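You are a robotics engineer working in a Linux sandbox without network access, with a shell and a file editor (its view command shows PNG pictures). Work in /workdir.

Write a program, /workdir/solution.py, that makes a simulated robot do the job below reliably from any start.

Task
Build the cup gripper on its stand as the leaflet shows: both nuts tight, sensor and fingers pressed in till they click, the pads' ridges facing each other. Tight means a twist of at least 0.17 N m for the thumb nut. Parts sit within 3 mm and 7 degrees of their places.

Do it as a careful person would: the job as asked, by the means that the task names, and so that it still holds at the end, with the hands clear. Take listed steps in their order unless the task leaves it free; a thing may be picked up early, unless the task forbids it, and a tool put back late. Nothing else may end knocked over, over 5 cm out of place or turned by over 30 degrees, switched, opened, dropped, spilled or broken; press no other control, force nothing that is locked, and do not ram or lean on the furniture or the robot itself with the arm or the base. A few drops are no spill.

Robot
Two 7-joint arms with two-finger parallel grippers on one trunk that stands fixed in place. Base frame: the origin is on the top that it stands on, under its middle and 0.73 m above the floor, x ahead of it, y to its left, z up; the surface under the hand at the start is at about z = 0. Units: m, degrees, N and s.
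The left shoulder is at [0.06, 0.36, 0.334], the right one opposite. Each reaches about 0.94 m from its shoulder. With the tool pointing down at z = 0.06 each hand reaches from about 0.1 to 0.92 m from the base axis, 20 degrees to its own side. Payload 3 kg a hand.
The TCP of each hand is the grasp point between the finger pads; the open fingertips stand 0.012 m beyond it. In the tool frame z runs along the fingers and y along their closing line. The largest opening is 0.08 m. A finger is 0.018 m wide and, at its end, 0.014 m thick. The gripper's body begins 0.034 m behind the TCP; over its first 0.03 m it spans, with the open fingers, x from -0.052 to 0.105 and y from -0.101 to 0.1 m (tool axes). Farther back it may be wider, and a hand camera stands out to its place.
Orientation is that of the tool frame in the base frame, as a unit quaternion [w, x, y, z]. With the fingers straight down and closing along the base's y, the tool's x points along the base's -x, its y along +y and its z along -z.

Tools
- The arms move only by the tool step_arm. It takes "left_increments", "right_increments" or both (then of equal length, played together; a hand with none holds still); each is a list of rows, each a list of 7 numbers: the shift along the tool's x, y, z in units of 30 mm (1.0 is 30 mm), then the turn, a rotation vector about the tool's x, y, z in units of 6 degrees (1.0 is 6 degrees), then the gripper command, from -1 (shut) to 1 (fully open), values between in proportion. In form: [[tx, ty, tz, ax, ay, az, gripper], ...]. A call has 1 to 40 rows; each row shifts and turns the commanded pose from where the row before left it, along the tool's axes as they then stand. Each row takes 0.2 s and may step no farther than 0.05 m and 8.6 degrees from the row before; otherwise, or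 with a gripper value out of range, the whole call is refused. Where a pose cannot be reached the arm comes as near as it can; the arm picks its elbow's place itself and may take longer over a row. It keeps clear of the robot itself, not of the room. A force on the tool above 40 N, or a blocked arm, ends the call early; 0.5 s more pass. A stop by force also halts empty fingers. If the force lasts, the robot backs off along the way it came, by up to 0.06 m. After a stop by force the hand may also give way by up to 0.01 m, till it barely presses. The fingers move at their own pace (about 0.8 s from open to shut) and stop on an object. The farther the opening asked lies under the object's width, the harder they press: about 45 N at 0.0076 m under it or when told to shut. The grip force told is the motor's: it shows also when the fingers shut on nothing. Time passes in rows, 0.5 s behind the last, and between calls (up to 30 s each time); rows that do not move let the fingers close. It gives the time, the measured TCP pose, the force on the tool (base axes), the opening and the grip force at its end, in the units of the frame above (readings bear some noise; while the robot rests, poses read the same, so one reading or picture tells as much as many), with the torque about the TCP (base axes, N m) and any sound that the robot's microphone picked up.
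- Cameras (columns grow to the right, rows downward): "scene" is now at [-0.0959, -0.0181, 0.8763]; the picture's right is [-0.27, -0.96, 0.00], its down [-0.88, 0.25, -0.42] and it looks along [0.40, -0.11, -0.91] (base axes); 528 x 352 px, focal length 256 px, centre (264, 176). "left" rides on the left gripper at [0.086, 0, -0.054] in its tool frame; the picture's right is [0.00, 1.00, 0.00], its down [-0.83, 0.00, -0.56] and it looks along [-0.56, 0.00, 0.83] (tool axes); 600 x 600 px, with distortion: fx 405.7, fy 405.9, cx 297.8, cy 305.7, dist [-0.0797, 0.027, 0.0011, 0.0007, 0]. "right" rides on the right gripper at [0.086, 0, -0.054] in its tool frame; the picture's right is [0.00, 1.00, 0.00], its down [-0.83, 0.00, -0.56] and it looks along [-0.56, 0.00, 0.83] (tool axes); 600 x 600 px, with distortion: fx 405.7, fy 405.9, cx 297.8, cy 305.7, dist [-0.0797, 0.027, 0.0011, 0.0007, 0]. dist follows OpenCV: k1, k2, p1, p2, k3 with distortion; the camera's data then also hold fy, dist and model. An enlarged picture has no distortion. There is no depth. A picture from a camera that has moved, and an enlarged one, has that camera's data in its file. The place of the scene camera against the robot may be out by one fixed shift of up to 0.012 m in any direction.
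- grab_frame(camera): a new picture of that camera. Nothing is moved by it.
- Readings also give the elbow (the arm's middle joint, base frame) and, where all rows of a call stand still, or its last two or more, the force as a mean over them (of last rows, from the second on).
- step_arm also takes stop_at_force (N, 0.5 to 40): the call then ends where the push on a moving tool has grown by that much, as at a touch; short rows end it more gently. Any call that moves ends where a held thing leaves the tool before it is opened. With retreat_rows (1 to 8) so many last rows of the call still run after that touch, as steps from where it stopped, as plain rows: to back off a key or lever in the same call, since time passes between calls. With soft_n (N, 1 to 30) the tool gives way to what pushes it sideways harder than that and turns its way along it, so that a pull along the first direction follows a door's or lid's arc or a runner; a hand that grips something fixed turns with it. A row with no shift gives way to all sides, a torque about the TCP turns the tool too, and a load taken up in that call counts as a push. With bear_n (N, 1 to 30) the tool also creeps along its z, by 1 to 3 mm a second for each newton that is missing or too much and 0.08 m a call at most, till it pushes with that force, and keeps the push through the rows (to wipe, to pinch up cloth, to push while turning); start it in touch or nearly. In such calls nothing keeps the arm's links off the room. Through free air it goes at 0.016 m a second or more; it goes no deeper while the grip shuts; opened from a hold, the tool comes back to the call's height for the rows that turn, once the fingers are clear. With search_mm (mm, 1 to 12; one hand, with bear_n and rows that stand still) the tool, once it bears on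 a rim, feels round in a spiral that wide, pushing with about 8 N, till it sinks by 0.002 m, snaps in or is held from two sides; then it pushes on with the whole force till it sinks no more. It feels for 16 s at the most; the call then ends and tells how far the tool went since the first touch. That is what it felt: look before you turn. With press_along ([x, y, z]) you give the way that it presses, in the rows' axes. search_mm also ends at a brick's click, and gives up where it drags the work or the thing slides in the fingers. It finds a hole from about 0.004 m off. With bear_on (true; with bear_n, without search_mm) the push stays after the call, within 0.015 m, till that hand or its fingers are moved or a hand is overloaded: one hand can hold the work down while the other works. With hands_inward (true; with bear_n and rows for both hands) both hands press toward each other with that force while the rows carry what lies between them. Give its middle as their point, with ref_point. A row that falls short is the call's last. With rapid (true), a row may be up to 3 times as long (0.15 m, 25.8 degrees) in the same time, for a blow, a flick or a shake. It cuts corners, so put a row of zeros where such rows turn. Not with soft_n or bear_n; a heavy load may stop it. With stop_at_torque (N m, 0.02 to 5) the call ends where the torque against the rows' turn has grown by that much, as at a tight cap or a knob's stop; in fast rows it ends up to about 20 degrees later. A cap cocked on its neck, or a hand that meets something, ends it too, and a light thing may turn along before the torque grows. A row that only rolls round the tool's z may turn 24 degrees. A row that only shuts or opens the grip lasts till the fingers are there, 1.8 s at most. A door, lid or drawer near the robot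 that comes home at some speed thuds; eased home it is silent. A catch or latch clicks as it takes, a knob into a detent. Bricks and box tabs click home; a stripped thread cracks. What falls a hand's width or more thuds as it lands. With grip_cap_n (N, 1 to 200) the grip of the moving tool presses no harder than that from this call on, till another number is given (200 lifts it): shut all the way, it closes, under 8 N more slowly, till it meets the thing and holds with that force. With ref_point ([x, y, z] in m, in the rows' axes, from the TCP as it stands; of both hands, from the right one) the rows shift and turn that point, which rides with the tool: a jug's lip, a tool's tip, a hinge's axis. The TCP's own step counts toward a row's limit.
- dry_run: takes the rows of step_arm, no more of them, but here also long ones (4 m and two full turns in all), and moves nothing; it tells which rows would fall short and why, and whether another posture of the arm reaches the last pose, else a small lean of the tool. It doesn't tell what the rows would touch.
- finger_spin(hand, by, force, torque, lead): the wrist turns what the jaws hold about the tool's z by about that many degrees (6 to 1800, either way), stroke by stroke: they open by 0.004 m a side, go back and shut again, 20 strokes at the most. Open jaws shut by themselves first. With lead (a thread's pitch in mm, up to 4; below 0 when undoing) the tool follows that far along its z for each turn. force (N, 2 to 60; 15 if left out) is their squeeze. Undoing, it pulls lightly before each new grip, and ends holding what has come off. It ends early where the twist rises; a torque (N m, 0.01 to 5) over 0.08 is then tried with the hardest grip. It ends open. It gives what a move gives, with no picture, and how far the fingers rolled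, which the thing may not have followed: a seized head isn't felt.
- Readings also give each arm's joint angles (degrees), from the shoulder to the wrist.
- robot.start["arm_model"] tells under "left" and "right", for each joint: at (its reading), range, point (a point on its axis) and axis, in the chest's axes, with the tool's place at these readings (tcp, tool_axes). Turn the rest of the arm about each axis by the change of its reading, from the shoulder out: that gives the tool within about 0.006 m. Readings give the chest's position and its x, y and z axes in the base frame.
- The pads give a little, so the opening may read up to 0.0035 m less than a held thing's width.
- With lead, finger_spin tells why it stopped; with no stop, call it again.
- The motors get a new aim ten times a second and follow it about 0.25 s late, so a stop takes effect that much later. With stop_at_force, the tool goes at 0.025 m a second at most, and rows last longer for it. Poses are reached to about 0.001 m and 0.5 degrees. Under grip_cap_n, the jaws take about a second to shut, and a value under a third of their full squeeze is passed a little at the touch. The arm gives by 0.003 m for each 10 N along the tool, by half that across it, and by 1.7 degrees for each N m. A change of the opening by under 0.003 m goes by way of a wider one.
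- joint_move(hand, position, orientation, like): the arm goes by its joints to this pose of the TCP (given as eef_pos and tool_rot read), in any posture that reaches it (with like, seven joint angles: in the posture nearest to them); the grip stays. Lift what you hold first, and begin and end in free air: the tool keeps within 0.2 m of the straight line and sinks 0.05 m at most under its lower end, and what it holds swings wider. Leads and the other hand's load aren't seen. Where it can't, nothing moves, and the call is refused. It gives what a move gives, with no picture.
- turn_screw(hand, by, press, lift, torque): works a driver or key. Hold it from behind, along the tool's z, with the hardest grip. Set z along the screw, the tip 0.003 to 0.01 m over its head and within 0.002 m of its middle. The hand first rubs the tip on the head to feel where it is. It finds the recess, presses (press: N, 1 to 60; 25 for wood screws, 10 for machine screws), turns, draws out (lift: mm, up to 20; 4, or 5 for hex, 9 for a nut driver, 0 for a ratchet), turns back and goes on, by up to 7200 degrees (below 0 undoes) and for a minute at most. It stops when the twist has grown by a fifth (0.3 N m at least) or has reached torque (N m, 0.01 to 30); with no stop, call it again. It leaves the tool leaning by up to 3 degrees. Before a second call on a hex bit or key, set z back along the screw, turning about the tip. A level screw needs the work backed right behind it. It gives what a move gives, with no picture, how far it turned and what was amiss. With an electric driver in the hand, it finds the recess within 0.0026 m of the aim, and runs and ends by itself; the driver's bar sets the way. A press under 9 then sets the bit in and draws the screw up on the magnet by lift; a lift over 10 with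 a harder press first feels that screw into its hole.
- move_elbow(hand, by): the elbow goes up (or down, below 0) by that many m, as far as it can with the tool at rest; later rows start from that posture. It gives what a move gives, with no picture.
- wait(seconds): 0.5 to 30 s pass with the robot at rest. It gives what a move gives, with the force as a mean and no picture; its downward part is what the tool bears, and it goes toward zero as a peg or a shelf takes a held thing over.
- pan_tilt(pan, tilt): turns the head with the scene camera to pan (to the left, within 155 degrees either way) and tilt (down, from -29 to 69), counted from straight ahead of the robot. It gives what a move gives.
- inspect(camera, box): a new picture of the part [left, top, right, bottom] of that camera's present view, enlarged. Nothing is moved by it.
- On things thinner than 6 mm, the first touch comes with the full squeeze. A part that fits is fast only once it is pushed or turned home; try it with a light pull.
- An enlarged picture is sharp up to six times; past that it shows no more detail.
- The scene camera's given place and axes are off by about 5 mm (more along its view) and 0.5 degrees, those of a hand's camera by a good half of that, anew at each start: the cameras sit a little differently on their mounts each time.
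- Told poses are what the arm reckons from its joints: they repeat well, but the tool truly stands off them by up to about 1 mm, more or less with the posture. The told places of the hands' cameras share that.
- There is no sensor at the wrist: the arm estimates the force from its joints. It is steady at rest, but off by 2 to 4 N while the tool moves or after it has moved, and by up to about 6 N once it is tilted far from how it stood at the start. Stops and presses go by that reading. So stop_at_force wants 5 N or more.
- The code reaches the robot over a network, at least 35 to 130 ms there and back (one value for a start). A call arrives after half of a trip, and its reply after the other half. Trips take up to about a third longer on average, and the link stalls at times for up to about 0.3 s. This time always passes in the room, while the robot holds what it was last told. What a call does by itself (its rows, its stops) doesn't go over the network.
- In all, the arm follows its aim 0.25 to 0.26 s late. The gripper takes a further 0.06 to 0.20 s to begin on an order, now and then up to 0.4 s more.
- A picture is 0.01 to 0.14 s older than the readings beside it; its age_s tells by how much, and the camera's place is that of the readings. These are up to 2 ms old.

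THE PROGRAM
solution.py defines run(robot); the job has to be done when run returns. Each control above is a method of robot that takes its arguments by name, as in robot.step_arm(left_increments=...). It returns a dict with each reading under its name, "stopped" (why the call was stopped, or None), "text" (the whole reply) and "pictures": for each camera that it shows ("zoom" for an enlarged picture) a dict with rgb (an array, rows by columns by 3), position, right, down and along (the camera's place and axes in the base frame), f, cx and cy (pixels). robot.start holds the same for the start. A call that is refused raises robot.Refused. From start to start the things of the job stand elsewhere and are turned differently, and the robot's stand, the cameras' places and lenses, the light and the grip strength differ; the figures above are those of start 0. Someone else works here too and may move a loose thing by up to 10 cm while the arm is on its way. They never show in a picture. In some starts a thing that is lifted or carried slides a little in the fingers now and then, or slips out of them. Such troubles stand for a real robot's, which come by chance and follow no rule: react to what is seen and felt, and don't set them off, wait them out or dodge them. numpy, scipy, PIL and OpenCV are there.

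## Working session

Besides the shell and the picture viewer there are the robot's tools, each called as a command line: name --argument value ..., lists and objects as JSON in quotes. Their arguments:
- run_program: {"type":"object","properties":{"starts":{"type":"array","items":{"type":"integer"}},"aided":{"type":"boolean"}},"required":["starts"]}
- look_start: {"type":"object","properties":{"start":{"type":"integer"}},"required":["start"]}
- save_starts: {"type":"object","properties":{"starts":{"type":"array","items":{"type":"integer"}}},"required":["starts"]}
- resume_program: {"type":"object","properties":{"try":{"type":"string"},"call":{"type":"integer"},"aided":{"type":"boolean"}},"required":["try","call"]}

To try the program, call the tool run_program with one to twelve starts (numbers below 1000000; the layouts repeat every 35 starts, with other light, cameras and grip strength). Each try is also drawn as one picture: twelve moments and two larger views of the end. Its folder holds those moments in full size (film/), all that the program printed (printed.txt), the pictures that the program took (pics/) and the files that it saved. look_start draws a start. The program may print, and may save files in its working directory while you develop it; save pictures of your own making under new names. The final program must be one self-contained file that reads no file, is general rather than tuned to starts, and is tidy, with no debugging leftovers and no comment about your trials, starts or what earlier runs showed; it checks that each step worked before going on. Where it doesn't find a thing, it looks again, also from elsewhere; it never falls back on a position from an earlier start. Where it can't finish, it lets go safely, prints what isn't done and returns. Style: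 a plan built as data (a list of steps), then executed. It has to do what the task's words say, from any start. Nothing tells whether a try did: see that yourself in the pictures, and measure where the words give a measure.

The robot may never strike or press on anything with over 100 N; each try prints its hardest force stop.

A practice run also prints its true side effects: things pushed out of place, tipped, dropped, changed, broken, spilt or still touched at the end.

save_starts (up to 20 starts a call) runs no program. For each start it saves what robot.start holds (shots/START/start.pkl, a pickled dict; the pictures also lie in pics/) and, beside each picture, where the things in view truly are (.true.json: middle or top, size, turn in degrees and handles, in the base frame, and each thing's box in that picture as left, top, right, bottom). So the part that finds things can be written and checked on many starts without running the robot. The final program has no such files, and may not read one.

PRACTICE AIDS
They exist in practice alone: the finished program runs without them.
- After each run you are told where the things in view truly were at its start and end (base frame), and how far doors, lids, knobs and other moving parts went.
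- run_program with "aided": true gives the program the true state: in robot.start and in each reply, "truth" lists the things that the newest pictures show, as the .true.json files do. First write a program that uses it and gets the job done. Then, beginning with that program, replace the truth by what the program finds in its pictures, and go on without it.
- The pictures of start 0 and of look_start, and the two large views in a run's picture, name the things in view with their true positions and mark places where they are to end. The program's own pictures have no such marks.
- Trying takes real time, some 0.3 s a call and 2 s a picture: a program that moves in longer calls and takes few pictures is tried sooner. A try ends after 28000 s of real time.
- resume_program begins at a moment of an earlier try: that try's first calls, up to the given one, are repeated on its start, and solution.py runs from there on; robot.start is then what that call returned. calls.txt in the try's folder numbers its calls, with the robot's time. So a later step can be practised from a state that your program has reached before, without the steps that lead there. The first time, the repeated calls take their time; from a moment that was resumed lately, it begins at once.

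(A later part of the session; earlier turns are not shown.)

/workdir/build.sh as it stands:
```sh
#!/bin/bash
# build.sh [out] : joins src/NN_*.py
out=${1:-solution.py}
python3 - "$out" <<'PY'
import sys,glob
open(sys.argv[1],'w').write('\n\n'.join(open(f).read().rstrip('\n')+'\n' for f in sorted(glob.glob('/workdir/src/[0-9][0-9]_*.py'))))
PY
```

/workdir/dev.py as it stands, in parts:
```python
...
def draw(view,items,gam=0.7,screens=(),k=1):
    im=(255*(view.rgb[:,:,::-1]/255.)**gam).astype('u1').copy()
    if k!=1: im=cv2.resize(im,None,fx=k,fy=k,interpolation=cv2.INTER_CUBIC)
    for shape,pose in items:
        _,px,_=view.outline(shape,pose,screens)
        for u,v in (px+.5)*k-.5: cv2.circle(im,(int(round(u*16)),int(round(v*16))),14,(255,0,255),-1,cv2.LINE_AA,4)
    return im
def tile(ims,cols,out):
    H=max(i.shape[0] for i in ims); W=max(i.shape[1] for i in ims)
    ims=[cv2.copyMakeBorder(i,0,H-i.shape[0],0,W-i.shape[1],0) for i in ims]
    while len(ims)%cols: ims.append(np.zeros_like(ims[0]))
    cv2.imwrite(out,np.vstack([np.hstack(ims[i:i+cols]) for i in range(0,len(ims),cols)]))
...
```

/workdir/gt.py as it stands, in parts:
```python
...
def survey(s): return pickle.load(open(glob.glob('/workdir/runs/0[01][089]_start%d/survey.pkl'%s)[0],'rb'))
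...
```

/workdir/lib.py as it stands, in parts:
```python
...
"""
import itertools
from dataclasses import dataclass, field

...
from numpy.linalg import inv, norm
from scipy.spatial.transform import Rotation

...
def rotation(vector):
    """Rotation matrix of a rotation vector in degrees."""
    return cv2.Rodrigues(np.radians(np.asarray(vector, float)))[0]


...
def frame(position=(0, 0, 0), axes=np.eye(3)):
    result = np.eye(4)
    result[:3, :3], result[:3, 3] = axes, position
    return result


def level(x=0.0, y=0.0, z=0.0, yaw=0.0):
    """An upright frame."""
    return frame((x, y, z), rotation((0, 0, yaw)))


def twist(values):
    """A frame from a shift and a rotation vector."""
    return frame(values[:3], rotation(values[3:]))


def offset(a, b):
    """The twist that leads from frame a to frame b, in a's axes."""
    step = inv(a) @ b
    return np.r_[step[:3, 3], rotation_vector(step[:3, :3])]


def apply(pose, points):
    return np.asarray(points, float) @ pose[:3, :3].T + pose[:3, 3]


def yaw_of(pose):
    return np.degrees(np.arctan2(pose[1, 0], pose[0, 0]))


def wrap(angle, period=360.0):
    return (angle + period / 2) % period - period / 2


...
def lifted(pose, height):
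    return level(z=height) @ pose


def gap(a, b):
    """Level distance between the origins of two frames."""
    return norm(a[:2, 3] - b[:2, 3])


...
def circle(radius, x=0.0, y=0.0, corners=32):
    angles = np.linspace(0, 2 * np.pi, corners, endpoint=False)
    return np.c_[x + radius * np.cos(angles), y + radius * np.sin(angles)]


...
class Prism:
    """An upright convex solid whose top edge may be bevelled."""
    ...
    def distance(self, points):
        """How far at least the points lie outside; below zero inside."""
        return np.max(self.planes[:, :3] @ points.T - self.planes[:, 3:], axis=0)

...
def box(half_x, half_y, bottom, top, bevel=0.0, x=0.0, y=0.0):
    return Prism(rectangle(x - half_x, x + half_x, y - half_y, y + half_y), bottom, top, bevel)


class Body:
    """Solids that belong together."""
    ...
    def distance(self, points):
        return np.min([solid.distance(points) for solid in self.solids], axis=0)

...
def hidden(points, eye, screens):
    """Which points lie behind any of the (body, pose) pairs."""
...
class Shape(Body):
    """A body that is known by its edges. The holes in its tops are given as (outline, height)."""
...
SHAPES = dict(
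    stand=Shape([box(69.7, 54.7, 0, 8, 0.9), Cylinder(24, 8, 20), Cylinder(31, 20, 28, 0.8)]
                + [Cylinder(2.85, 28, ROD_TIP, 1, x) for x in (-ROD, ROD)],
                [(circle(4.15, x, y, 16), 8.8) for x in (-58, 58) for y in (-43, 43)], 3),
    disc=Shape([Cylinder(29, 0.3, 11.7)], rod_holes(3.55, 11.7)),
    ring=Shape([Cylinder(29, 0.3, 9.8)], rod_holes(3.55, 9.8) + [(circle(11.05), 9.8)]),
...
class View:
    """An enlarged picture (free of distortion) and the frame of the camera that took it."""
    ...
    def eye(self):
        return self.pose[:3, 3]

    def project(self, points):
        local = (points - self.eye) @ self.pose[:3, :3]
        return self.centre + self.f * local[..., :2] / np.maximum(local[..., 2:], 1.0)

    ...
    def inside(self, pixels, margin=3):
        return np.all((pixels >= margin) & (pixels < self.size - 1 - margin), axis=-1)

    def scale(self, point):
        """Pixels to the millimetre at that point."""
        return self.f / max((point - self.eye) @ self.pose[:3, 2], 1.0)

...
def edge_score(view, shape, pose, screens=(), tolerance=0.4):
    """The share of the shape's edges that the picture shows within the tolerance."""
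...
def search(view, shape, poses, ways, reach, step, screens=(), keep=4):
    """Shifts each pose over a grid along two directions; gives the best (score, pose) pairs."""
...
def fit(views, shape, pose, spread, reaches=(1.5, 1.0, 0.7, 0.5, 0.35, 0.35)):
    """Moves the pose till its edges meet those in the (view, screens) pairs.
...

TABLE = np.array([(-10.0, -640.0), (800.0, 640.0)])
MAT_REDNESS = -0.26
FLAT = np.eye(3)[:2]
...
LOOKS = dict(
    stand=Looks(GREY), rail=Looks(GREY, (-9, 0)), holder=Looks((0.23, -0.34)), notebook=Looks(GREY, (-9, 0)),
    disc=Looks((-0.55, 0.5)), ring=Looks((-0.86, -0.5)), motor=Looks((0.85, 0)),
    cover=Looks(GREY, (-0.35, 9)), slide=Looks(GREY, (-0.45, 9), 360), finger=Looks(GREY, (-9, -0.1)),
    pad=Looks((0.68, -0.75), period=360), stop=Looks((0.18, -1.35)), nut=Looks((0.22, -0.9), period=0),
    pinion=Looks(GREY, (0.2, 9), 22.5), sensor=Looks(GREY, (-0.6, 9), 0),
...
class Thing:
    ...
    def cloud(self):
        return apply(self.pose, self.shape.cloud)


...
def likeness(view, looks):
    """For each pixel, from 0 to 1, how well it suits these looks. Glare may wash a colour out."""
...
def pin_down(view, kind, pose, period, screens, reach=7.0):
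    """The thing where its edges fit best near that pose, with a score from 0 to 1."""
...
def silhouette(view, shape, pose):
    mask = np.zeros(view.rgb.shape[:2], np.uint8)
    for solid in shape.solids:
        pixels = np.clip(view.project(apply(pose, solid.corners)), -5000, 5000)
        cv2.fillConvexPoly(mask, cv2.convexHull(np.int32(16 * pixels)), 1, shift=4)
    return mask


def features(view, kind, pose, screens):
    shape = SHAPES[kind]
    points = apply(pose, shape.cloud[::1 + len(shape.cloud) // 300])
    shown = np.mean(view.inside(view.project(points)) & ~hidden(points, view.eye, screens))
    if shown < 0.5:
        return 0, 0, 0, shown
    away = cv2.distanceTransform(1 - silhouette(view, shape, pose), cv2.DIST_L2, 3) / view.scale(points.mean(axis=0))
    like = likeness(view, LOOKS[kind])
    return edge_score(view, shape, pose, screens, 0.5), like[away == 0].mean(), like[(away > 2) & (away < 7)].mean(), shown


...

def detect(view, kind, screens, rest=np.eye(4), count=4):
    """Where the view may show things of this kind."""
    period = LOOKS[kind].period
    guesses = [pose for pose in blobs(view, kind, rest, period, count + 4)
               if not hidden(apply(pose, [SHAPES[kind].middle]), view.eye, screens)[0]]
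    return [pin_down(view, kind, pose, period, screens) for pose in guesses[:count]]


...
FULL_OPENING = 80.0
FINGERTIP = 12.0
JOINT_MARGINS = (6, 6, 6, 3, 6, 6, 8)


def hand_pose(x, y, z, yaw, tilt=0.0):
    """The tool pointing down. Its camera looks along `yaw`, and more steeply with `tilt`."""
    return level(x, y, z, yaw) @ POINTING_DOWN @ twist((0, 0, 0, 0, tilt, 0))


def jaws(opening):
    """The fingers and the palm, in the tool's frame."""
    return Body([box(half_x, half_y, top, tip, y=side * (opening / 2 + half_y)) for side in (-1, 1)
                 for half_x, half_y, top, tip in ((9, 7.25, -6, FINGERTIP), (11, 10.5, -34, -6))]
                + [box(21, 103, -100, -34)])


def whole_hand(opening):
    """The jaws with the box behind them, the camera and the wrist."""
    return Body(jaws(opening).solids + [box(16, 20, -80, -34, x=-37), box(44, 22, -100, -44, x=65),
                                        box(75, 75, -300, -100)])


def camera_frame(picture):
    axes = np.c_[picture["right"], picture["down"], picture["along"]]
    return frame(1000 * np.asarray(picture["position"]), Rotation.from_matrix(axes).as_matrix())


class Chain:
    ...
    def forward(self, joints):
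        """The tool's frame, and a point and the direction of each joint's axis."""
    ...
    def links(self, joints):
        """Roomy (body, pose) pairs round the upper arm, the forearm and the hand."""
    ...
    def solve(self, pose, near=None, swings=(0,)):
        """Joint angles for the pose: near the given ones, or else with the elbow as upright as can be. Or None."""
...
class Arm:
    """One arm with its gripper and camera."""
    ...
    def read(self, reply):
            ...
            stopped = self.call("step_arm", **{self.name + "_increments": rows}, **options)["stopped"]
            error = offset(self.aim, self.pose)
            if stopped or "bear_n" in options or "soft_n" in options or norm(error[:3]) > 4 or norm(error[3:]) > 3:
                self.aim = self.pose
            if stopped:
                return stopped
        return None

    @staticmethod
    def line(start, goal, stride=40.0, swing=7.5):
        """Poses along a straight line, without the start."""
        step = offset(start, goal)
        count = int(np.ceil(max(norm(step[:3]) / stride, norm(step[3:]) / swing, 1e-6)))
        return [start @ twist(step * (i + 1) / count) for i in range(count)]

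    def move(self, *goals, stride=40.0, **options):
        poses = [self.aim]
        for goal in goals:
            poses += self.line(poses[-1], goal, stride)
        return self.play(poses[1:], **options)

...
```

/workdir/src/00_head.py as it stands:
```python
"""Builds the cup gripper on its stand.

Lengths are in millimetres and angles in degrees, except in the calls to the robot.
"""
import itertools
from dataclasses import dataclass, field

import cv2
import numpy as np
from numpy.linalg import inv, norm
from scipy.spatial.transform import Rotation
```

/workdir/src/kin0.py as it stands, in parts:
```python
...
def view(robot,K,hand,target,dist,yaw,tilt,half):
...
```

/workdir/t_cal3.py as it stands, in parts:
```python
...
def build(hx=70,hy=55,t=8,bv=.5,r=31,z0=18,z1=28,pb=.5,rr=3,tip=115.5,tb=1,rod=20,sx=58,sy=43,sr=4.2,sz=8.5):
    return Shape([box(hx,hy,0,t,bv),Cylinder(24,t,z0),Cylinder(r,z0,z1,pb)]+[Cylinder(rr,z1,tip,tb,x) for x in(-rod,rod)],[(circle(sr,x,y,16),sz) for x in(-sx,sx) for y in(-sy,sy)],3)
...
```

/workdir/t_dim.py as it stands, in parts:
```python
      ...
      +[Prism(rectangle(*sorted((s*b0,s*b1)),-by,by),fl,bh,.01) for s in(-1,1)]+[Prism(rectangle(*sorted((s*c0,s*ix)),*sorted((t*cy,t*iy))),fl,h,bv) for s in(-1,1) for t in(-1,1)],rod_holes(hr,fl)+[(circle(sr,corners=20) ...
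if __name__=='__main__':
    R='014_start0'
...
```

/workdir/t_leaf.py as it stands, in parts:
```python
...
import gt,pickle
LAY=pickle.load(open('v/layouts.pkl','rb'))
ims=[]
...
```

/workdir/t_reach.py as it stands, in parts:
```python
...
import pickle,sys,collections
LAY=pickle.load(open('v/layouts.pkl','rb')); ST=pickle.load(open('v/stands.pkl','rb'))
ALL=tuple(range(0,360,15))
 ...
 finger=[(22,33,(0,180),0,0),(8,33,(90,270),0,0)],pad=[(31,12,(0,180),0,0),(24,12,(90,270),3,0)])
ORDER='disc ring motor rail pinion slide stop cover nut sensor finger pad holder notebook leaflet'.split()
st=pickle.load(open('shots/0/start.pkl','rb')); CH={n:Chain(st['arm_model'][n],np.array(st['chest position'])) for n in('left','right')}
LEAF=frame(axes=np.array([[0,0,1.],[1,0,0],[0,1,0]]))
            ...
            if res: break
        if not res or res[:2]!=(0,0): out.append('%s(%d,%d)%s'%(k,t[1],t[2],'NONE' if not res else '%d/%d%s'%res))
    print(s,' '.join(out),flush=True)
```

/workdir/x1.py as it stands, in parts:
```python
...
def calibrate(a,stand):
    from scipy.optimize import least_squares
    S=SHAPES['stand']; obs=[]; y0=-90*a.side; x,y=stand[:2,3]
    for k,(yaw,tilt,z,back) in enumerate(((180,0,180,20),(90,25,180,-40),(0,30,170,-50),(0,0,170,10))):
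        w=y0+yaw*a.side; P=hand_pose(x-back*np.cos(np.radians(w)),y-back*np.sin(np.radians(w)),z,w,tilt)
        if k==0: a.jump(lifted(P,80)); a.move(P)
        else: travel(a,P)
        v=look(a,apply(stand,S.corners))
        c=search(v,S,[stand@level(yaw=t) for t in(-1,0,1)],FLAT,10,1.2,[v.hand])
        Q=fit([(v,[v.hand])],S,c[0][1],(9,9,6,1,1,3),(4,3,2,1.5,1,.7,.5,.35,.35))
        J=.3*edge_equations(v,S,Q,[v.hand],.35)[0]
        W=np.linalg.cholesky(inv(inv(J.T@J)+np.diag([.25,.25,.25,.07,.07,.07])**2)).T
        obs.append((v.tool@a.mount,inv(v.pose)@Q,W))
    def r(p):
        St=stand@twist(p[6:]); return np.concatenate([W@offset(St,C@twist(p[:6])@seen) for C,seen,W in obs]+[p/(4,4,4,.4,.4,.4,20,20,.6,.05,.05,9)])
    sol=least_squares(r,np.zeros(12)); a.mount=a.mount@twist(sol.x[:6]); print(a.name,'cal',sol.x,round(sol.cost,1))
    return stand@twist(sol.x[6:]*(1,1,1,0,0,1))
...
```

```bash
cd /workdir && python3 - <<'E'
import re
p='src/40_arm.py'; s=open(p).read()
s=s.replace('''    return Body(jaws(opening).solids + [box(16, 20, -80, -34, x=-37), box(44, 22, -100, -44, x=65),
                                        box(75, 75, -300, -100)])
''','''    return Body(jaws(opening).solids + [box(17, 21, -80, -33, x=-37), box(44, 24, -100, -40, x=65),
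                                        Prism(circle(75, corners=12), -300, -100)])


def backed(tool, distance):
    """The tool's pose, drawn back along its fingers."""
    return tool @ level(z=-distance)
''')
s=s.replace('''def jaws(opening):''','''@functools.lru_cache
def jaws(opening):''').replace('''def whole_hand(opening):''','''@functools.lru_cache
def whole_hand(opening):''')
open(p,'w').write(s)
p='src/00_head.py'; s=open(p).read()
s=s.replace("import itertools\n","import functools\nimport itertools\n")
open(p,'w').write(s)
E
cat > src/50_room.py <<'E'
# ------------------------------------------------------------ keeping clear

PLENTY = 12.0
MARGINS = dict(leaflet=10.0, notebook=3.0)
LOOSE_MARGIN = 1.5
ROBOT_MARGIN = 6.0


class Obstacles:
    """Points to keep clear of, each with the margin that it wants."""

    def __init__(self, arm, loose, fixed):
        clouds = [(thing.cloud, MARGINS.get(thing.kind, LOOSE_MARGIN)) for thing in loose]
        clouds += [(thing.cloud, 0.0) for thing in fixed] + [(TRUNK[arm.name].cloud, ROBOT_MARGIN)]
        self.points = np.vstack([points for points, _ in clouds])
        self.margins = np.concatenate([np.full(len(points), margin) for points, margin in clouds])
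        self.tree = cKDTree(self.points)

    def room(self, *solids):
        """How far the (body, pose) pairs stay beyond all margins, up to PLENTY."""
        least = PLENTY
        for body, pose in solids:
            near = self.tree.query_ball_point(apply(pose, body.middle), body.radius + 2 * PLENTY, return_sorted=False)
            points, margins = apply(inv(pose), self.points[near]), self.margins[near]
            close = np.all((points > body.low - 2 * PLENTY) & (points < body.high + 2 * PLENTY), axis=1)
            if close.any():
                least = min(least, (body.distance(points[close]) - margins[close]).min())
        return least

    def hand_room(self, tool, opening, load=None):
        """The room round the hand and the thing in it; below zero too where the hand would touch the table."""
        hand = whole_hand(round(opening))
        if apply(tool, hand.corners)[:, 2].min() < 1.5:
            return -1.0
        return self.room((hand, tool), *([(load.shape, tool @ load.pose)] if load else []))
E
python3 - <<'E'
p='/workdir/src/20_parts.py'; s=open(p).read()
i=s.index('ROBOT = ')
s=s[:i]+'''
def trunk(left_shoulder, right_shoulder):
    """The robot's mast and the feet and shoulders of its arms. A shoulder is slim on the side that its arm works on."""
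    solids = [Prism(circle(60, -18, 0, 12), 0, 120), box(45, 26, 120, 600, x=-15)]
    for y, radius in ((360, left_shoulder), (-360, right_shoulder)):
        solids += [box(85, 98, 0, 60, x=-15, y=y), Prism(circle(76, 60, y, 12), 0, 190),
                   Prism(circle(radius, 60, y, 12), 190, 420)]
    return Shape(solids, spacing=12)


TRUNK = dict(left=trunk(80, 125), right=trunk(125, 80))
'''
open(p,'w').write(s)
p='/workdir/src/00_head.py'; s=open(p).read()
s=s.replace("from scipy.spatial.transform","from scipy.optimize import least_squares\nfrom scipy.spatial import cKDTree\nfrom scipy.spatial.transform")
open(p,'w').write(s)
E
cat > src/60_planning.py <<'E'
# ---------------------------------------------------------------- planning

STAND_OFF = 70.0
LIFT_OFF = 6.0
ALL_ROUND = tuple(range(0, 360, 15))
ACROSS = (90, 270)
TILTS = (0, 12, 24, -12, 36, 45, -22)
TRAVEL_HEIGHTS = (90, 150, 220, 280, 340)
PLACES = np.array(list(itertools.product(range(200, 561, 30), range(-480, 481, 30))), float)


@dataclass(frozen=True)
class Grip:
    """The part's width between the jaws, the fingertips' height on it, and the hand's yaws and place along it."""
    width: float
    tips: float
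    yaws: tuple = (0, 180)
    x: float = 0.0
    for_fitting: bool = True

    def tool(self, pose, yaw, tilt):
        """The hand on a part at that pose; None where the jaws would not close along a level line."""
        closing = pose[:3, :3] @ rotation((0, 0, yaw))[:, 1]
        if abs(closing[2]) > 0.1:
            return None
        pad = apply(pose, (self.x, 0, self.tips + PAD / 2))
        corner = PAD / 2 * (np.cos(np.radians(tilt)) + abs(np.sin(np.radians(tilt))))
        pad[2] = max(pad[2] + (corner - PAD / 2) * (pose[2, 2] > 0.9), corner + 2)
        return backed(hand_pose(*pad, np.degrees(np.arctan2(-closing[0], closing[1])), tilt), FINGERTIP - PAD / 2)


GRIPS = dict(
    disc=[Grip(58, 3, ALL_ROUND)],
    ring=[Grip(58, 2.5, ALL_ROUND)],
    motor=[Grip(58, 20, ALL_ROUND)],
    rail=[Grip(52, 4)] + [Grip(52, 4, x=x, for_fitting=False) for x in (-25, 25, -50, 50)],
    pinion=[Grip(16, 5.5, ALL_ROUND)],
    slide=[Grip(38, 12.5), Grip(24, 12.5, ACROSS, for_fitting=False),
           Grip(24, 12.5, (0, 180), for_fitting=False)][:2],
    stop=[Grip(20, 12.5), Grip(12, 12.5, ACROSS, for_fitting=False)],
    cover=[Grip(52, 2), Grip(64, 2, ACROSS, for_fitting=False)],
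    nut=[Grip(22, 5, ALL_ROUND)],
    sensor=[Grip(14, 14, ALL_ROUND)],
    finger=[Grip(22, 50), Grip(8, 50, ACROSS)],
    pad=[Grip(31, 12), Grip(24, 12, ACROSS, 3, for_fitting=False)],
)


@dataclass(eq=False)
class Grasp:
    """One way to take a part: with which arm, where the tool goes, and how far the jaws are open on the way."""
    arm: Arm
    part: Thing
    grip: Grip
    tool: np.ndarray
    opening: float
    cost: float

    @property
    def load(self):
        """The part in the tool's frame."""
        return Thing(self.part.kind, inv(self.tool) @ self.part.pose)


def strain(arm, *poses):
    """How awkward a run of tool poses is for the arm with its elbow up; infinite where it is out of reach."""
    joints, worst = None, 0.0
    for pose in poses:
        joints = arm.chain.solve(pose, joints)
        if joints is None or abs(joints[2]) > 25:
            return np.inf
        spare = np.minimum(joints - arm.chain.range[:, 0], arm.chain.range[:, 1] - joints)
        worst = max(worst, np.sum(np.maximum(20 - spare, 0)) + max(50 - joints[3], 0) + abs(joints[2]) / 2)
    return worst


def way_out(tool):
    """The poses by which a part is lifted off the table, or put down on it."""
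    return [lifted(backed(tool, distance), LIFT_OFF) for distance in (0, 12, 30, STAND_OFF)]


def grasps(arms, part, obstacles, tilt):
    """The ways to take the part with the hand at that tilt."""
    for arm, grip in itertools.product(arms, GRIPS[part.kind]):
        for yaw in grip.yaws:
            tool = grip.tool(part.pose, yaw, tilt)
            cost = np.inf if tool is None else strain(arm, tool, backed(tool, STAND_OFF + 10))
            if cost == np.inf:
                continue
            load = Thing(part.kind, inv(tool) @ part.pose)
            for slack in (14, 8, 5):
                opening = min(grip.width + slack, FULL_OPENING)
                room = min(obstacles[arm].hand_room(backed(tool, way), opening) for way in (0, 20, 45, STAND_OFF))
                if room > 1.5:
                    break
            if room > 0 and all(obstacles[arm].hand_room(pose, grip.width, load) > -1 for pose in way_out(tool)[1:]):
                cost += abs(tilt) + 2 * (14 - slack) + 40 / (1 + room) + abs(grip.x) / 3
                yield Grasp(arm, part, grip, tool, opening, cost)


@dataclass(eq=False)
class Fitting:
    """How a held part goes on the stand: its seat in the stand's frame, and how far above it the jaws let go."""
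    seat: np.ndarray
    drop: float
    cost: float


def best_fitting(arm, load, width, step, seats, stand, obstacles):
    """The easiest way to bring a part, as it is held, to one of the seats; or None."""
    period = LOOKS[load.kind].period
    turns = (0, 180) if period == 180 else (0,)
    if period < 90:
        closing = yaw_of(inv(load.pose) @ level(yaw=90))
        turns = (90 - closing, 270 - closing)
    found = []
    for seat, turn in itertools.product(seats, turns):
        tool = stand @ seat @ level(yaw=turn) @ inv(load.pose)
        if step.upright_hand and tool[2, 2] > -0.997:
            continue
        cost = strain(arm, tool, lifted(tool, step.entry + 40))
        for drop in np.arange(0, step.drop + 0.1, 1.0) if cost < np.inf else ():
            if all(obstacles.hand_room(pose, width + RELEASE) > 0.4
                   for pose in [lifted(tool, drop)] + [backed(lifted(tool, drop), way) for way in (15, 45)]):
                cost += np.degrees(np.arccos(min(-tool[2, 2], 1))) + 2 * drop
                found.append(Fitting(seat @ level(yaw=turn), drop, cost))
                break
    return min(found, key=lambda fitting: fitting.cost, default=None)


def sweep(chain, first, last, start, goal):
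    """Tool poses from start to goal along the path that the joints take from their first angles to their last."""
    shares = np.linspace(0, 1, 2 + int(abs(last - first).max() / 2.5))
    poses = [chain.forward(first + share * (last - first))[0] for share in shares]
    before, after = offset(poses[0], start), offset(poses[-1], goal)
    poses = [pose @ twist(before + share * (after - before)) for pose, share in zip(poses, shares)]
    return [lifted(pose, start[2, 3] + share * (goal[2, 3] - start[2, 3]) - pose[2, 3])
            for pose, share in zip(poses, shares)]


def route(arm, goal, obstacles, opening, load):
    """Closely spaced poses that lead the hand to the goal as low as there is room; or None."""
    def raised(pose, solve):
        ends = [pose] + [backed(pose, (pose[2, 3] - height) / min(pose[2, 2], -0.5))
                         for height in TRAVEL_HEIGHTS if height > pose[2, 3] + 10]
        return [(end, joints) for end in ends for joints in [solve(end)] if joints is not None]

    def room(pose):
        return obstacles.hand_room(pose, opening, load)

    least = min(room(arm.aim), room(goal), PLENTY) - 1
    pairs = itertools.product(raised(arm.aim, lambda pose: arm.chain.solve(pose, arm.joints)),
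                              raised(goal, arm.chain.solve))
    for (start, first), (end, last) in sorted(pairs, key=lambda pair: pair[0][0][2, 3] + pair[1][0][2, 3]):
        up, over, down = line(arm.aim, start, 20), sweep(arm.chain, first, last, start, end), line(end, goal, 20)
        wanted = PLENTY - 1 if gap(start, end) > 60 else least
        if all(room(pose) >= wanted for pose in over) and all(room(pose) >= min(least, 1) for pose in up + down):
            return up + over + down
    return None
E
python3 - <<'E'
p='/workdir/src/40_arm.py'; s=open(p).read()
s=s.replace("FINGERTIP = 12.0\n","FINGERTIP = 12.0\nPAD = 18.0\nRELEASE = 5.0\n")
old=s[s.index("    @staticmethod\n    def line"):s.index("    def move(")]
s=s.replace(old,"")
s=s.replace("self.line(","line(")
s=s.replace("def camera_frame(",'''def line(start, goal, stride=40.0):
    """Poses along a straight line, without the start."""
    step = offset(start, goal)
    count = int(np.ceil(max(norm(step[:3]) / stride, norm(step[3:]) / 7.5, 1e-6)))
    return [start @ twist(step * (i + 1) / count) for i in range(count)]


def camera_frame(''')
open(p,'w').write(s)
E
./build.sh lib.py; cat > t_plan.py <<'E'
from dev import *
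from lib import *
import pickle,sys,time,types
LAY=pickle.load(open('v/layouts.pkl','rb')); ST=pickle.load(open('v/stands.pkl','rb'))
ORDER='disc ring motor rail pinion slide stop cover nut sensor finger pad holder notebook leaflet'.split()
rb=types.SimpleNamespace(start=pickle.load(open('shots/0/start.pkl','rb'))); arms=[Arm(rb,n) for n in('left','right')]
LEAF=frame(axes=np.array([[0,0,1.],[1,0,0],[0,1,0]]))
def pose(t): return level(t[1],t[2],t[3],t[4])@(LEAF if t[0]=='leaflet' else np.eye(4))
for s in range(int(sys.argv[1]),35,2):
    out=[]; t0=time.time(); TH=[Thing(t[0],pose(t)) for t in LAY[s] if not t[5]]
    for t in TH:
        if t.kind not in GRIPS: continue
        k=ORDER.index(t.kind); res=[]
        for late in (1,0):
            loose=[o for o in TH if o is not t and (ORDER.index(o.kind)>=k or not late) and not (t.kind=='finger' and o.kind=='holder')]
            fixed=[Thing('stand',ST[s])]+[Thing(n,ST[s]@level(z=z)) for n,z in (('motor',50),('rail',80)) if late and k>ORDER.index(n)]
            ob={a:Obstacles(a,loose,fixed) for a in arms}
            g=next((( tilt,min(G,key=lambda g:g.cost)) for tilt in TILTS for G in [list(grasps(arms,t,ob,tilt))] if G),None)
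            if g: break
        if not g or not late or g[0] not in (0,12,24): out.append('%s(%d,%d)%s'%(t.kind,*t.pose[:2,3],'NONE' if not g else '%s%d%s'%('' if late else 'early',g[0],g[1].arm.name[0])))
    print(s,' '.join(out),round(time.time()-t0),flush=True)
E
export OMP_NUM_THREADS=1; (python3 t_plan.py 0 > v/r0.txt & python3 t_plan.py 1 > v/r1.txt; wait); cat v/r0.txt v/r1.txt | sort -n
```

```text
0  3
1 cover(456,37)early24r nut(642,-170)NONE 6
2 slide(389,-170)-12l 3
3 cover(357,220)45l 3
4 cover(415,174)-12r 3
5 nut(427,106)-12r 4
6 stop(233,461)36l pad(175,-275)45l nut(115,-233)45r pinion(341,151)45r 6
7 stop(420,-156)early0l 3
8 motor(218,373)45r 4
9 disc(191,258)36r slide(334,-54)45l 5
10 slide(325,-140)early0l stop(169,274)45l stop(165,221)-12r 3
11 slide(298,-136)early0l pad(202,-350)45r 3
12 slide(429,-234)-12l nut(288,-200)-12l sensor(407,-112)36r 6
13 pad(408,-183)-12l 3
14 motor(135,230)45r pad(99,-200)36l nut(343,-33)early0r 6
15 disc(130,219)36r pinion(378,254)early0r 6
16 motor(221,307)-12r 3
17 cover(512,-53)NONE stop(423,-112)early0l pad(251,-313)-12l slide(142,-224)45l nut(329,-245)early0l 6
18 pinion(501,52)-12r stop(358,152)45l 4
19 cover(165,224)-12r stop(445,25)36l slide(379,-110)early0l ring(170,439)45l sensor(332,-26)early0l 7
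20 slide(99,-204)36l nut(543,-28)-12l 3
21 stop(632,281)NONE 4
22 nut(272,56)-12r 3
23 stop(479,180)early0l nut(521,108)early-22r 8
24 slide(194,-269)36l stop(381,232)early0r sensor(306,68)45r 6
25 stop(252,365)-12r 4
26 cover(45,97)NONE slide(394,-114)early0l pad(199,-350)45r stop(105,236)NONE 4
27 cover(486,159)early0l stop(527,280)-22r 2
28 sensor(349,74)early0r 5
29 ring(145,244)45r pad(282,-34)-12l pad(164,-244)36l nut(314,-143)45l 5
30 cover(620,355)-12l 3
31 disc(117,227)36r 3
32 ring(207,370)45r 4
33 motor(217,366)45r nut(360,51)early0r 6
34 motor(227,345)36r slide(271,54)-12r stop(294,107)early0l stop(347,167)36r 5
```

```bash
cd /workdir && cat > t_map.py <<'E'
from dev import *
from lib import *
import pickle,sys
LAY=pickle.load(open('v/layouts.pkl','rb')); ST=pickle.load(open('v/stands.pkl','rb'))
LEAF=frame(axes=np.array([[0,0,1.],[1,0,0],[0,1,0]]))
def pose(t): return level(t[1],t[2],t[3],t[4])@(LEAF if t[0]=='leaflet' else np.eye(4))
def plan(things,k=.62,title=''):
    im=np.full((int(900*k),int(1300*k),3),235,'u1')
    for shape,P,name in [(TRUNK['left'],np.eye(4),'')]+[(t.shape,t.pose,t.kind) for t in things]:
        for so in shape.solids:
            c=apply(P,so.corners); px=np.c_[650-c[:,1],820-c[:,0]]*k
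            cv2.polylines(im,[cv2.convexHull(np.int32(px))],True,(90,90,90),1,cv2.LINE_AA)
        cv2.putText(im,name,(int((650-P[1,3])*k)+5,int((820-P[0,3])*k)-8),0,.4,(0,0,220),1,cv2.LINE_AA)
    cv2.putText(im,title,(5,20),0,.7,(200,0,0),2); return im
if __name__=='__main__':
    tile([plan([Thing(t[0],pose(t)) for t in LAY[int(s)]]+[Thing('stand',ST[int(s)])],title=s) for s in sys.argv[1:]],2,'v/a.png')
E
python3 t_map.py 1 17 21 26
```

```text
(no output)
```

View /workdir/v/a.png

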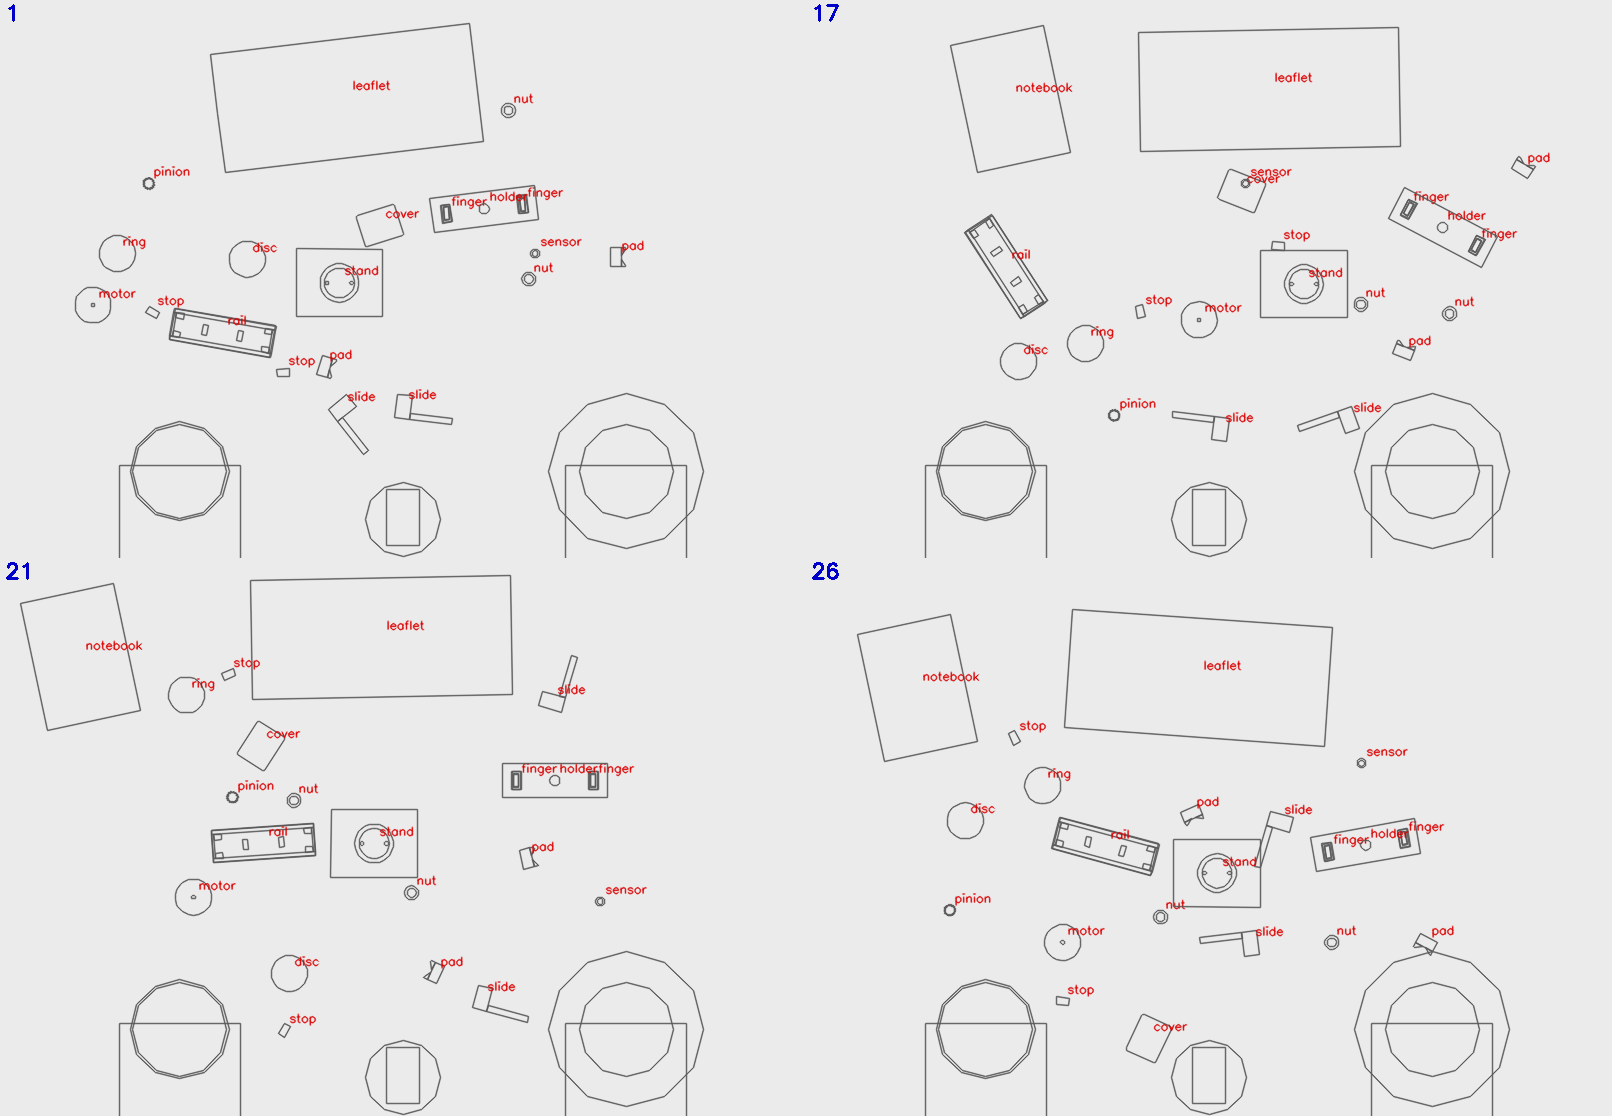

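```bash
cd /workdir && cat > build.sh <<'E'
#!/bin/bash
# build.sh            : final solution.py (lines ending in "# dev" dropped)
# build.sh lib.py     : same, for import
# build.sh dev [file] : solution.py with dev lines, devhook.py and an optional extra file
python3 - "$@" <<'PY'
import sys,glob
a=sys.argv[1:]; dev=a[:1]==['dev']
t='\n\n'.join(open(f).read().rstrip('\n')+'\n' for f in sorted(glob.glob('/workdir/src/[0-9][0-9]_*.py')))
if dev: t+='\n'+''.join(open('/workdir/'+f).read() for f in ['devhook.py']+a[1:])
else: t=''.join(l for l in t.splitlines(True) if not l.rstrip().endswith('# dev'))
open('/workdir/'+(a[0] if a and not dev else 'solution.py'),'w').write(t)
PY
E
python3 - <<'E'
p='/workdir/src/35_detect.py'; s=open(p).read()
s=s.replace("TABLE = np.array([(-10.0, -640.0), (800.0, 640.0)])","TABLE = np.array([(-10.0, -610.0), (780.0, 610.0)])")
i=s.index("def features("); j=s.index("def detect(")
s=s[:i]+'''def showing(view, shape, pose, screens):
    """The share of the shape that lies in the picture with nothing before it."""
    points = apply(pose, shape.cloud[::1 + len(shape.cloud) // 300])
    return np.mean(view.inside(view.project(points)) & ~hidden(points, view.eye, screens))


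def rating(view, kind, pose, screens):
    """How well both the edges and the colour bear out a thing at this pose; 0 where too little of it shows."""
    shape, like = SHAPES[kind], likeness(view, LOOKS[kind])
    shown = showing(view, shape, pose, screens)
    if shown < 0.5:
        return 0.0
    away = cv2.distanceTransform(1 - silhouette(view, shape, pose), cv2.DIST_L2, 3) / view.scale(apply(pose, shape.middle))
    within, around = like[away == 0].mean(), like[(away > 2) & (away < 7)].mean()
    return edge_score(view, shape, pose, screens, 0.5) * min(1.0, within / 0.6) * (1 - around) * (0.5 + 0.5 * shown)


def is_gone(view, thing, screens):
    """Whether the picture shows the thing's place without the thing's colour on it."""
    if showing(view, *thing.solid, screens) < 0.8:
        return False
    return likeness(view, LOOKS[thing.kind])[silhouette(view, *thing.solid) > 0].mean() < 0.25


'''+s[j:]
s=s.replace('''    return [pin_down(view, kind, pose, period, screens) for pose in guesses[:count]]''','''    return [pin_down(view, kind, pose, period, screens, 7 + SHAPES[kind].radius / 15) for pose in guesses[:count]]


def detect_leaflet(view, screens):
    """The leaflet stands like a tent at the far side of the table, and faces the robot."""
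    shape, ridge_level = SHAPES["leaflet"], frame(axes=np.roll(np.eye(3), 1, axis=0))
    poses = [level(660, y, 0, yaw) @ ridge_level for y in (-240, 0, 240) for yaw in range(-106, -73, 4)]
    found = []
    for _, pose in search(view, shape, poses, FLAT, 132, 6, screens):
        pose = fit([(view, screens)], shape, pose, (20, 2, 20, 0, 9, 0), (14, 10, 7, 5, 4, 3))
        found.append(Thing("leaflet", pose, edge_score(view, shape, pose, screens, 4)))
    return max(found, key=lambda thing: thing.score, default=Thing("leaflet", np.eye(4)))''')
open(p,'w').write(s)
E
./build.sh lib.py; cat > t_scene.py <<'E'
from dev import *
from lib import *
import gt,pickle,sys,time,types
LAY=pickle.load(open('v/layouts.pkl','rb')); ST=pickle.load(open('v/stands.pkl','rb'))
rb=types.SimpleNamespace(start=pickle.load(open('shots/0/start.pkl','rb'))); arms=[Arm(rb,n) for n in('left','right')]
def park(side):
    b=np.radians(60); return hand_pose(60+420*np.cos(b),side*(360+420*np.sin(b)),380,60*side)
sc=[(TRUNK['left'],np.eye(4))]+sum([a.chain.links(a.chain.solve(park(a.side))) for a in arms],[])
ims=[]
for s in range(int(sys.argv[1]),35,2):
    V,_=gt.survey(s); vs=[View(p,camera_frame(p)) for k,p,t in V]; t0=time.time()
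    lf=detect_leaflet(vs[0],sc); t=[t for t in LAY[s] if t[0]=='leaflet']
    S=sorted(detect(vs[5],'stand',sc+[lf.solid]),key=lambda t:-t.score)
    nb=max([x for v in vs[7:10] for x in detect(v,'notebook',sc+[lf.solid])],key=lambda t:t.score,default=None); n=[t for t in LAY[s] if t[0]=='notebook']
    print(s,'leaf %.2f'%lf.score,np.round([*(lf.pose[:2,3]-t[0][1:3]),wrap(np.degrees(np.arctan2(lf.pose[1,2],lf.pose[0,2]))-t[0][4],180)]) if t else np.round(lf.pose[:2,3]),'stand',np.round([x.score for x in S[:2]],2),np.round(S[0].pose[:2,3]-ST[s][:2,3]),'nb',nb and round(nb.score,2),nb and np.round(nb.pose[:2,3]-(n[0][1:3] if n else 0)),round(time.time()-t0,1))
    ims.append(draw(vs[0],[lf.solid],1))
tile(ims[:9],3,'v/a%s.png'%sys.argv[1])
E
export OMP_NUM_THREADS=1; (python3 t_scene.py 0 > v/r0.txt & python3 t_scene.py 1 > v/r1.txt; wait); cat v/r0.txt v/r1.txt | sort -n
```

```text
0 leaf 0.61 [-7.  5.  1.] stand [0.78 0.11] [-7.  3.] nb 0.46 [-10.   1.] 1.2
1 leaf 0.62 [-8. 17. -0.] stand [0.66] [-9. 15.] nb 0.25 [653. 573.] 1.1
2 leaf 0.64 [ 3. 12.  1.] stand [0.57 0.08] [ 1. -0.] nb 0.44 [-3.  3.] 1.0
3 leaf 0.70 [13.  6. -0.] stand [0.82 0.2 ] [11.  3.] nb 0.27 [11. -1.] 1.0
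4 leaf 0.63 [633.  56.] stand [0.81] [ 1. -8.] nb 0.43 [660. 509.] 1.0
5 leaf 0.66 [675. 169.] stand [0.81] [-3. 11.] nb 0.14 [ 558. -559.] 1.0
6 leaf 0.68 [650. 114.] stand [0.73] [-20.   6.] nb 0.38 [643. 518.] 0.9
7 leaf 0.67 [13. -1. -0.] stand [0.76] [14. -0.] nb 0.43 [18.  0.] 0.9
8 leaf 0.62 [-13.  13.  -1.] stand [0.56] [-12.  15.] nb 0.47 [-21.   2.] 0.9
9 leaf 0.69 [-8.  3. -0.] stand [0.82 0.11] [-10.   3.] nb 0.47 [652. 523.] 1.0
10 leaf 0.63 [-9. 10.  1.] stand [0.76 0.08] [-7. 10.] nb 0.53 [-16.   5.] 1.0
11 leaf 0.64 [4. 1. 0.] stand [0.74 0.11] [7. 3.] nb 0.53 [ 0. -5.] 1.0
12 leaf 0.67 [10. 18.  0.] stand [0.73] [11. 15.] nb 0.66 [ 4. 16.] 1.0
13 leaf 0.63 [689. -50.] stand [0.75 0.12] [ 8. 14.] nb 0.44 [14. 12.] 1.0
14 leaf 0.64 [683. -36.] stand [0.72 0.1 ] [7. 2.] nb 0.5 [667. 522.] 1.0
15 leaf 0.67 [8. 9. 0.] stand [0.71] [10.  8.] nb 0.05 [ 562. -557.] 0.9
16 leaf 0.61 [8. 9. 2.] stand [0.72 0.07] [8. 2.] nb 0.45 [3. 5.] 1.1
17 leaf 0.70 [ 0. -8.  0.] stand [0.78] [-2. -7.] nb 0.63 [ -2. -11.] 1.0
18 leaf 0.64 [ -6. -11.  -0.] stand [0.73] [-10. -13.] nb 0.29 [ -7. -11.] 1.0
19 leaf 0.65 [-2.  9. -0.] stand [0.73] [-4.  9.] nb 0.41 [-3.  9.] 0.9
20 leaf 0.61 [-16. -14.  -1.] stand [0.67] [-15. -10.] nb 0.5 [-16. -20.] 0.9
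21 leaf 0.61 [ 1. -1.  0.] stand [0.75] [4. 2.] nb 0.4 [ 2. -9.] 0.9
22 leaf 0.63 [634. -15.] stand [0.79] [-1.  5.] nb 0.31 [659. 526.] 0.9
23 leaf 0.64 [9. 1. 1.] stand [0.69] [8. 1.] nb 0.09 [668. 597.] 0.9
24 leaf 0.65 [-14. -15.   0.] stand [0.71] [-14. -14.] nb 0.19 [641. 588.] 1.0
25 leaf 0.50 [706.  14.] stand [0.41] [ 13. -10.] nb 0.36 [660. 400.] 1.0
26 leaf 0.60 [  6. -16.   0.] stand [0.63 0.1 ] [ 3. -0.] nb 0.47 [  8. -13.] 1.0
27 leaf 0.69 [4. 9. 0.] stand [0.78] [3. 9.] nb 0.15 [ 498. -557.] 1.1
28 leaf 0.58 [-20. -19.  -0.] stand [0.57] [1. 0.] nb 0.13 [637. 580.] 1.0
29 leaf 0.63 [661.  30.] stand [0.57] [ 5. -0.] nb 0.39 [666. 418.] 0.9
30 leaf 0.58 [-13. -11.  -0.] stand [0.67 0.1 ] [-12.  -9.] nb 0.39 [651. 503.] 1.1
31 leaf 0.65 [-17.   7.  -1.] stand [0.7] [-11.   7.] nb 0.16 [ 502. -554.] 1.1
32 leaf 0.61 [8. 6. 0.] stand [0.75] [9. 8.] nb 0.51 [9. 6.] 1.0
33 leaf 0.66 [645. 244.] stand [0.81] [-15.  -3.] nb 0.14 [644. 576.] 1.0
34 leaf 0.75 [-2. 13. -0.] stand [0.62 0.07] [ 3. 21.] nb 0.27 [ 2. 13.] 1.0
```

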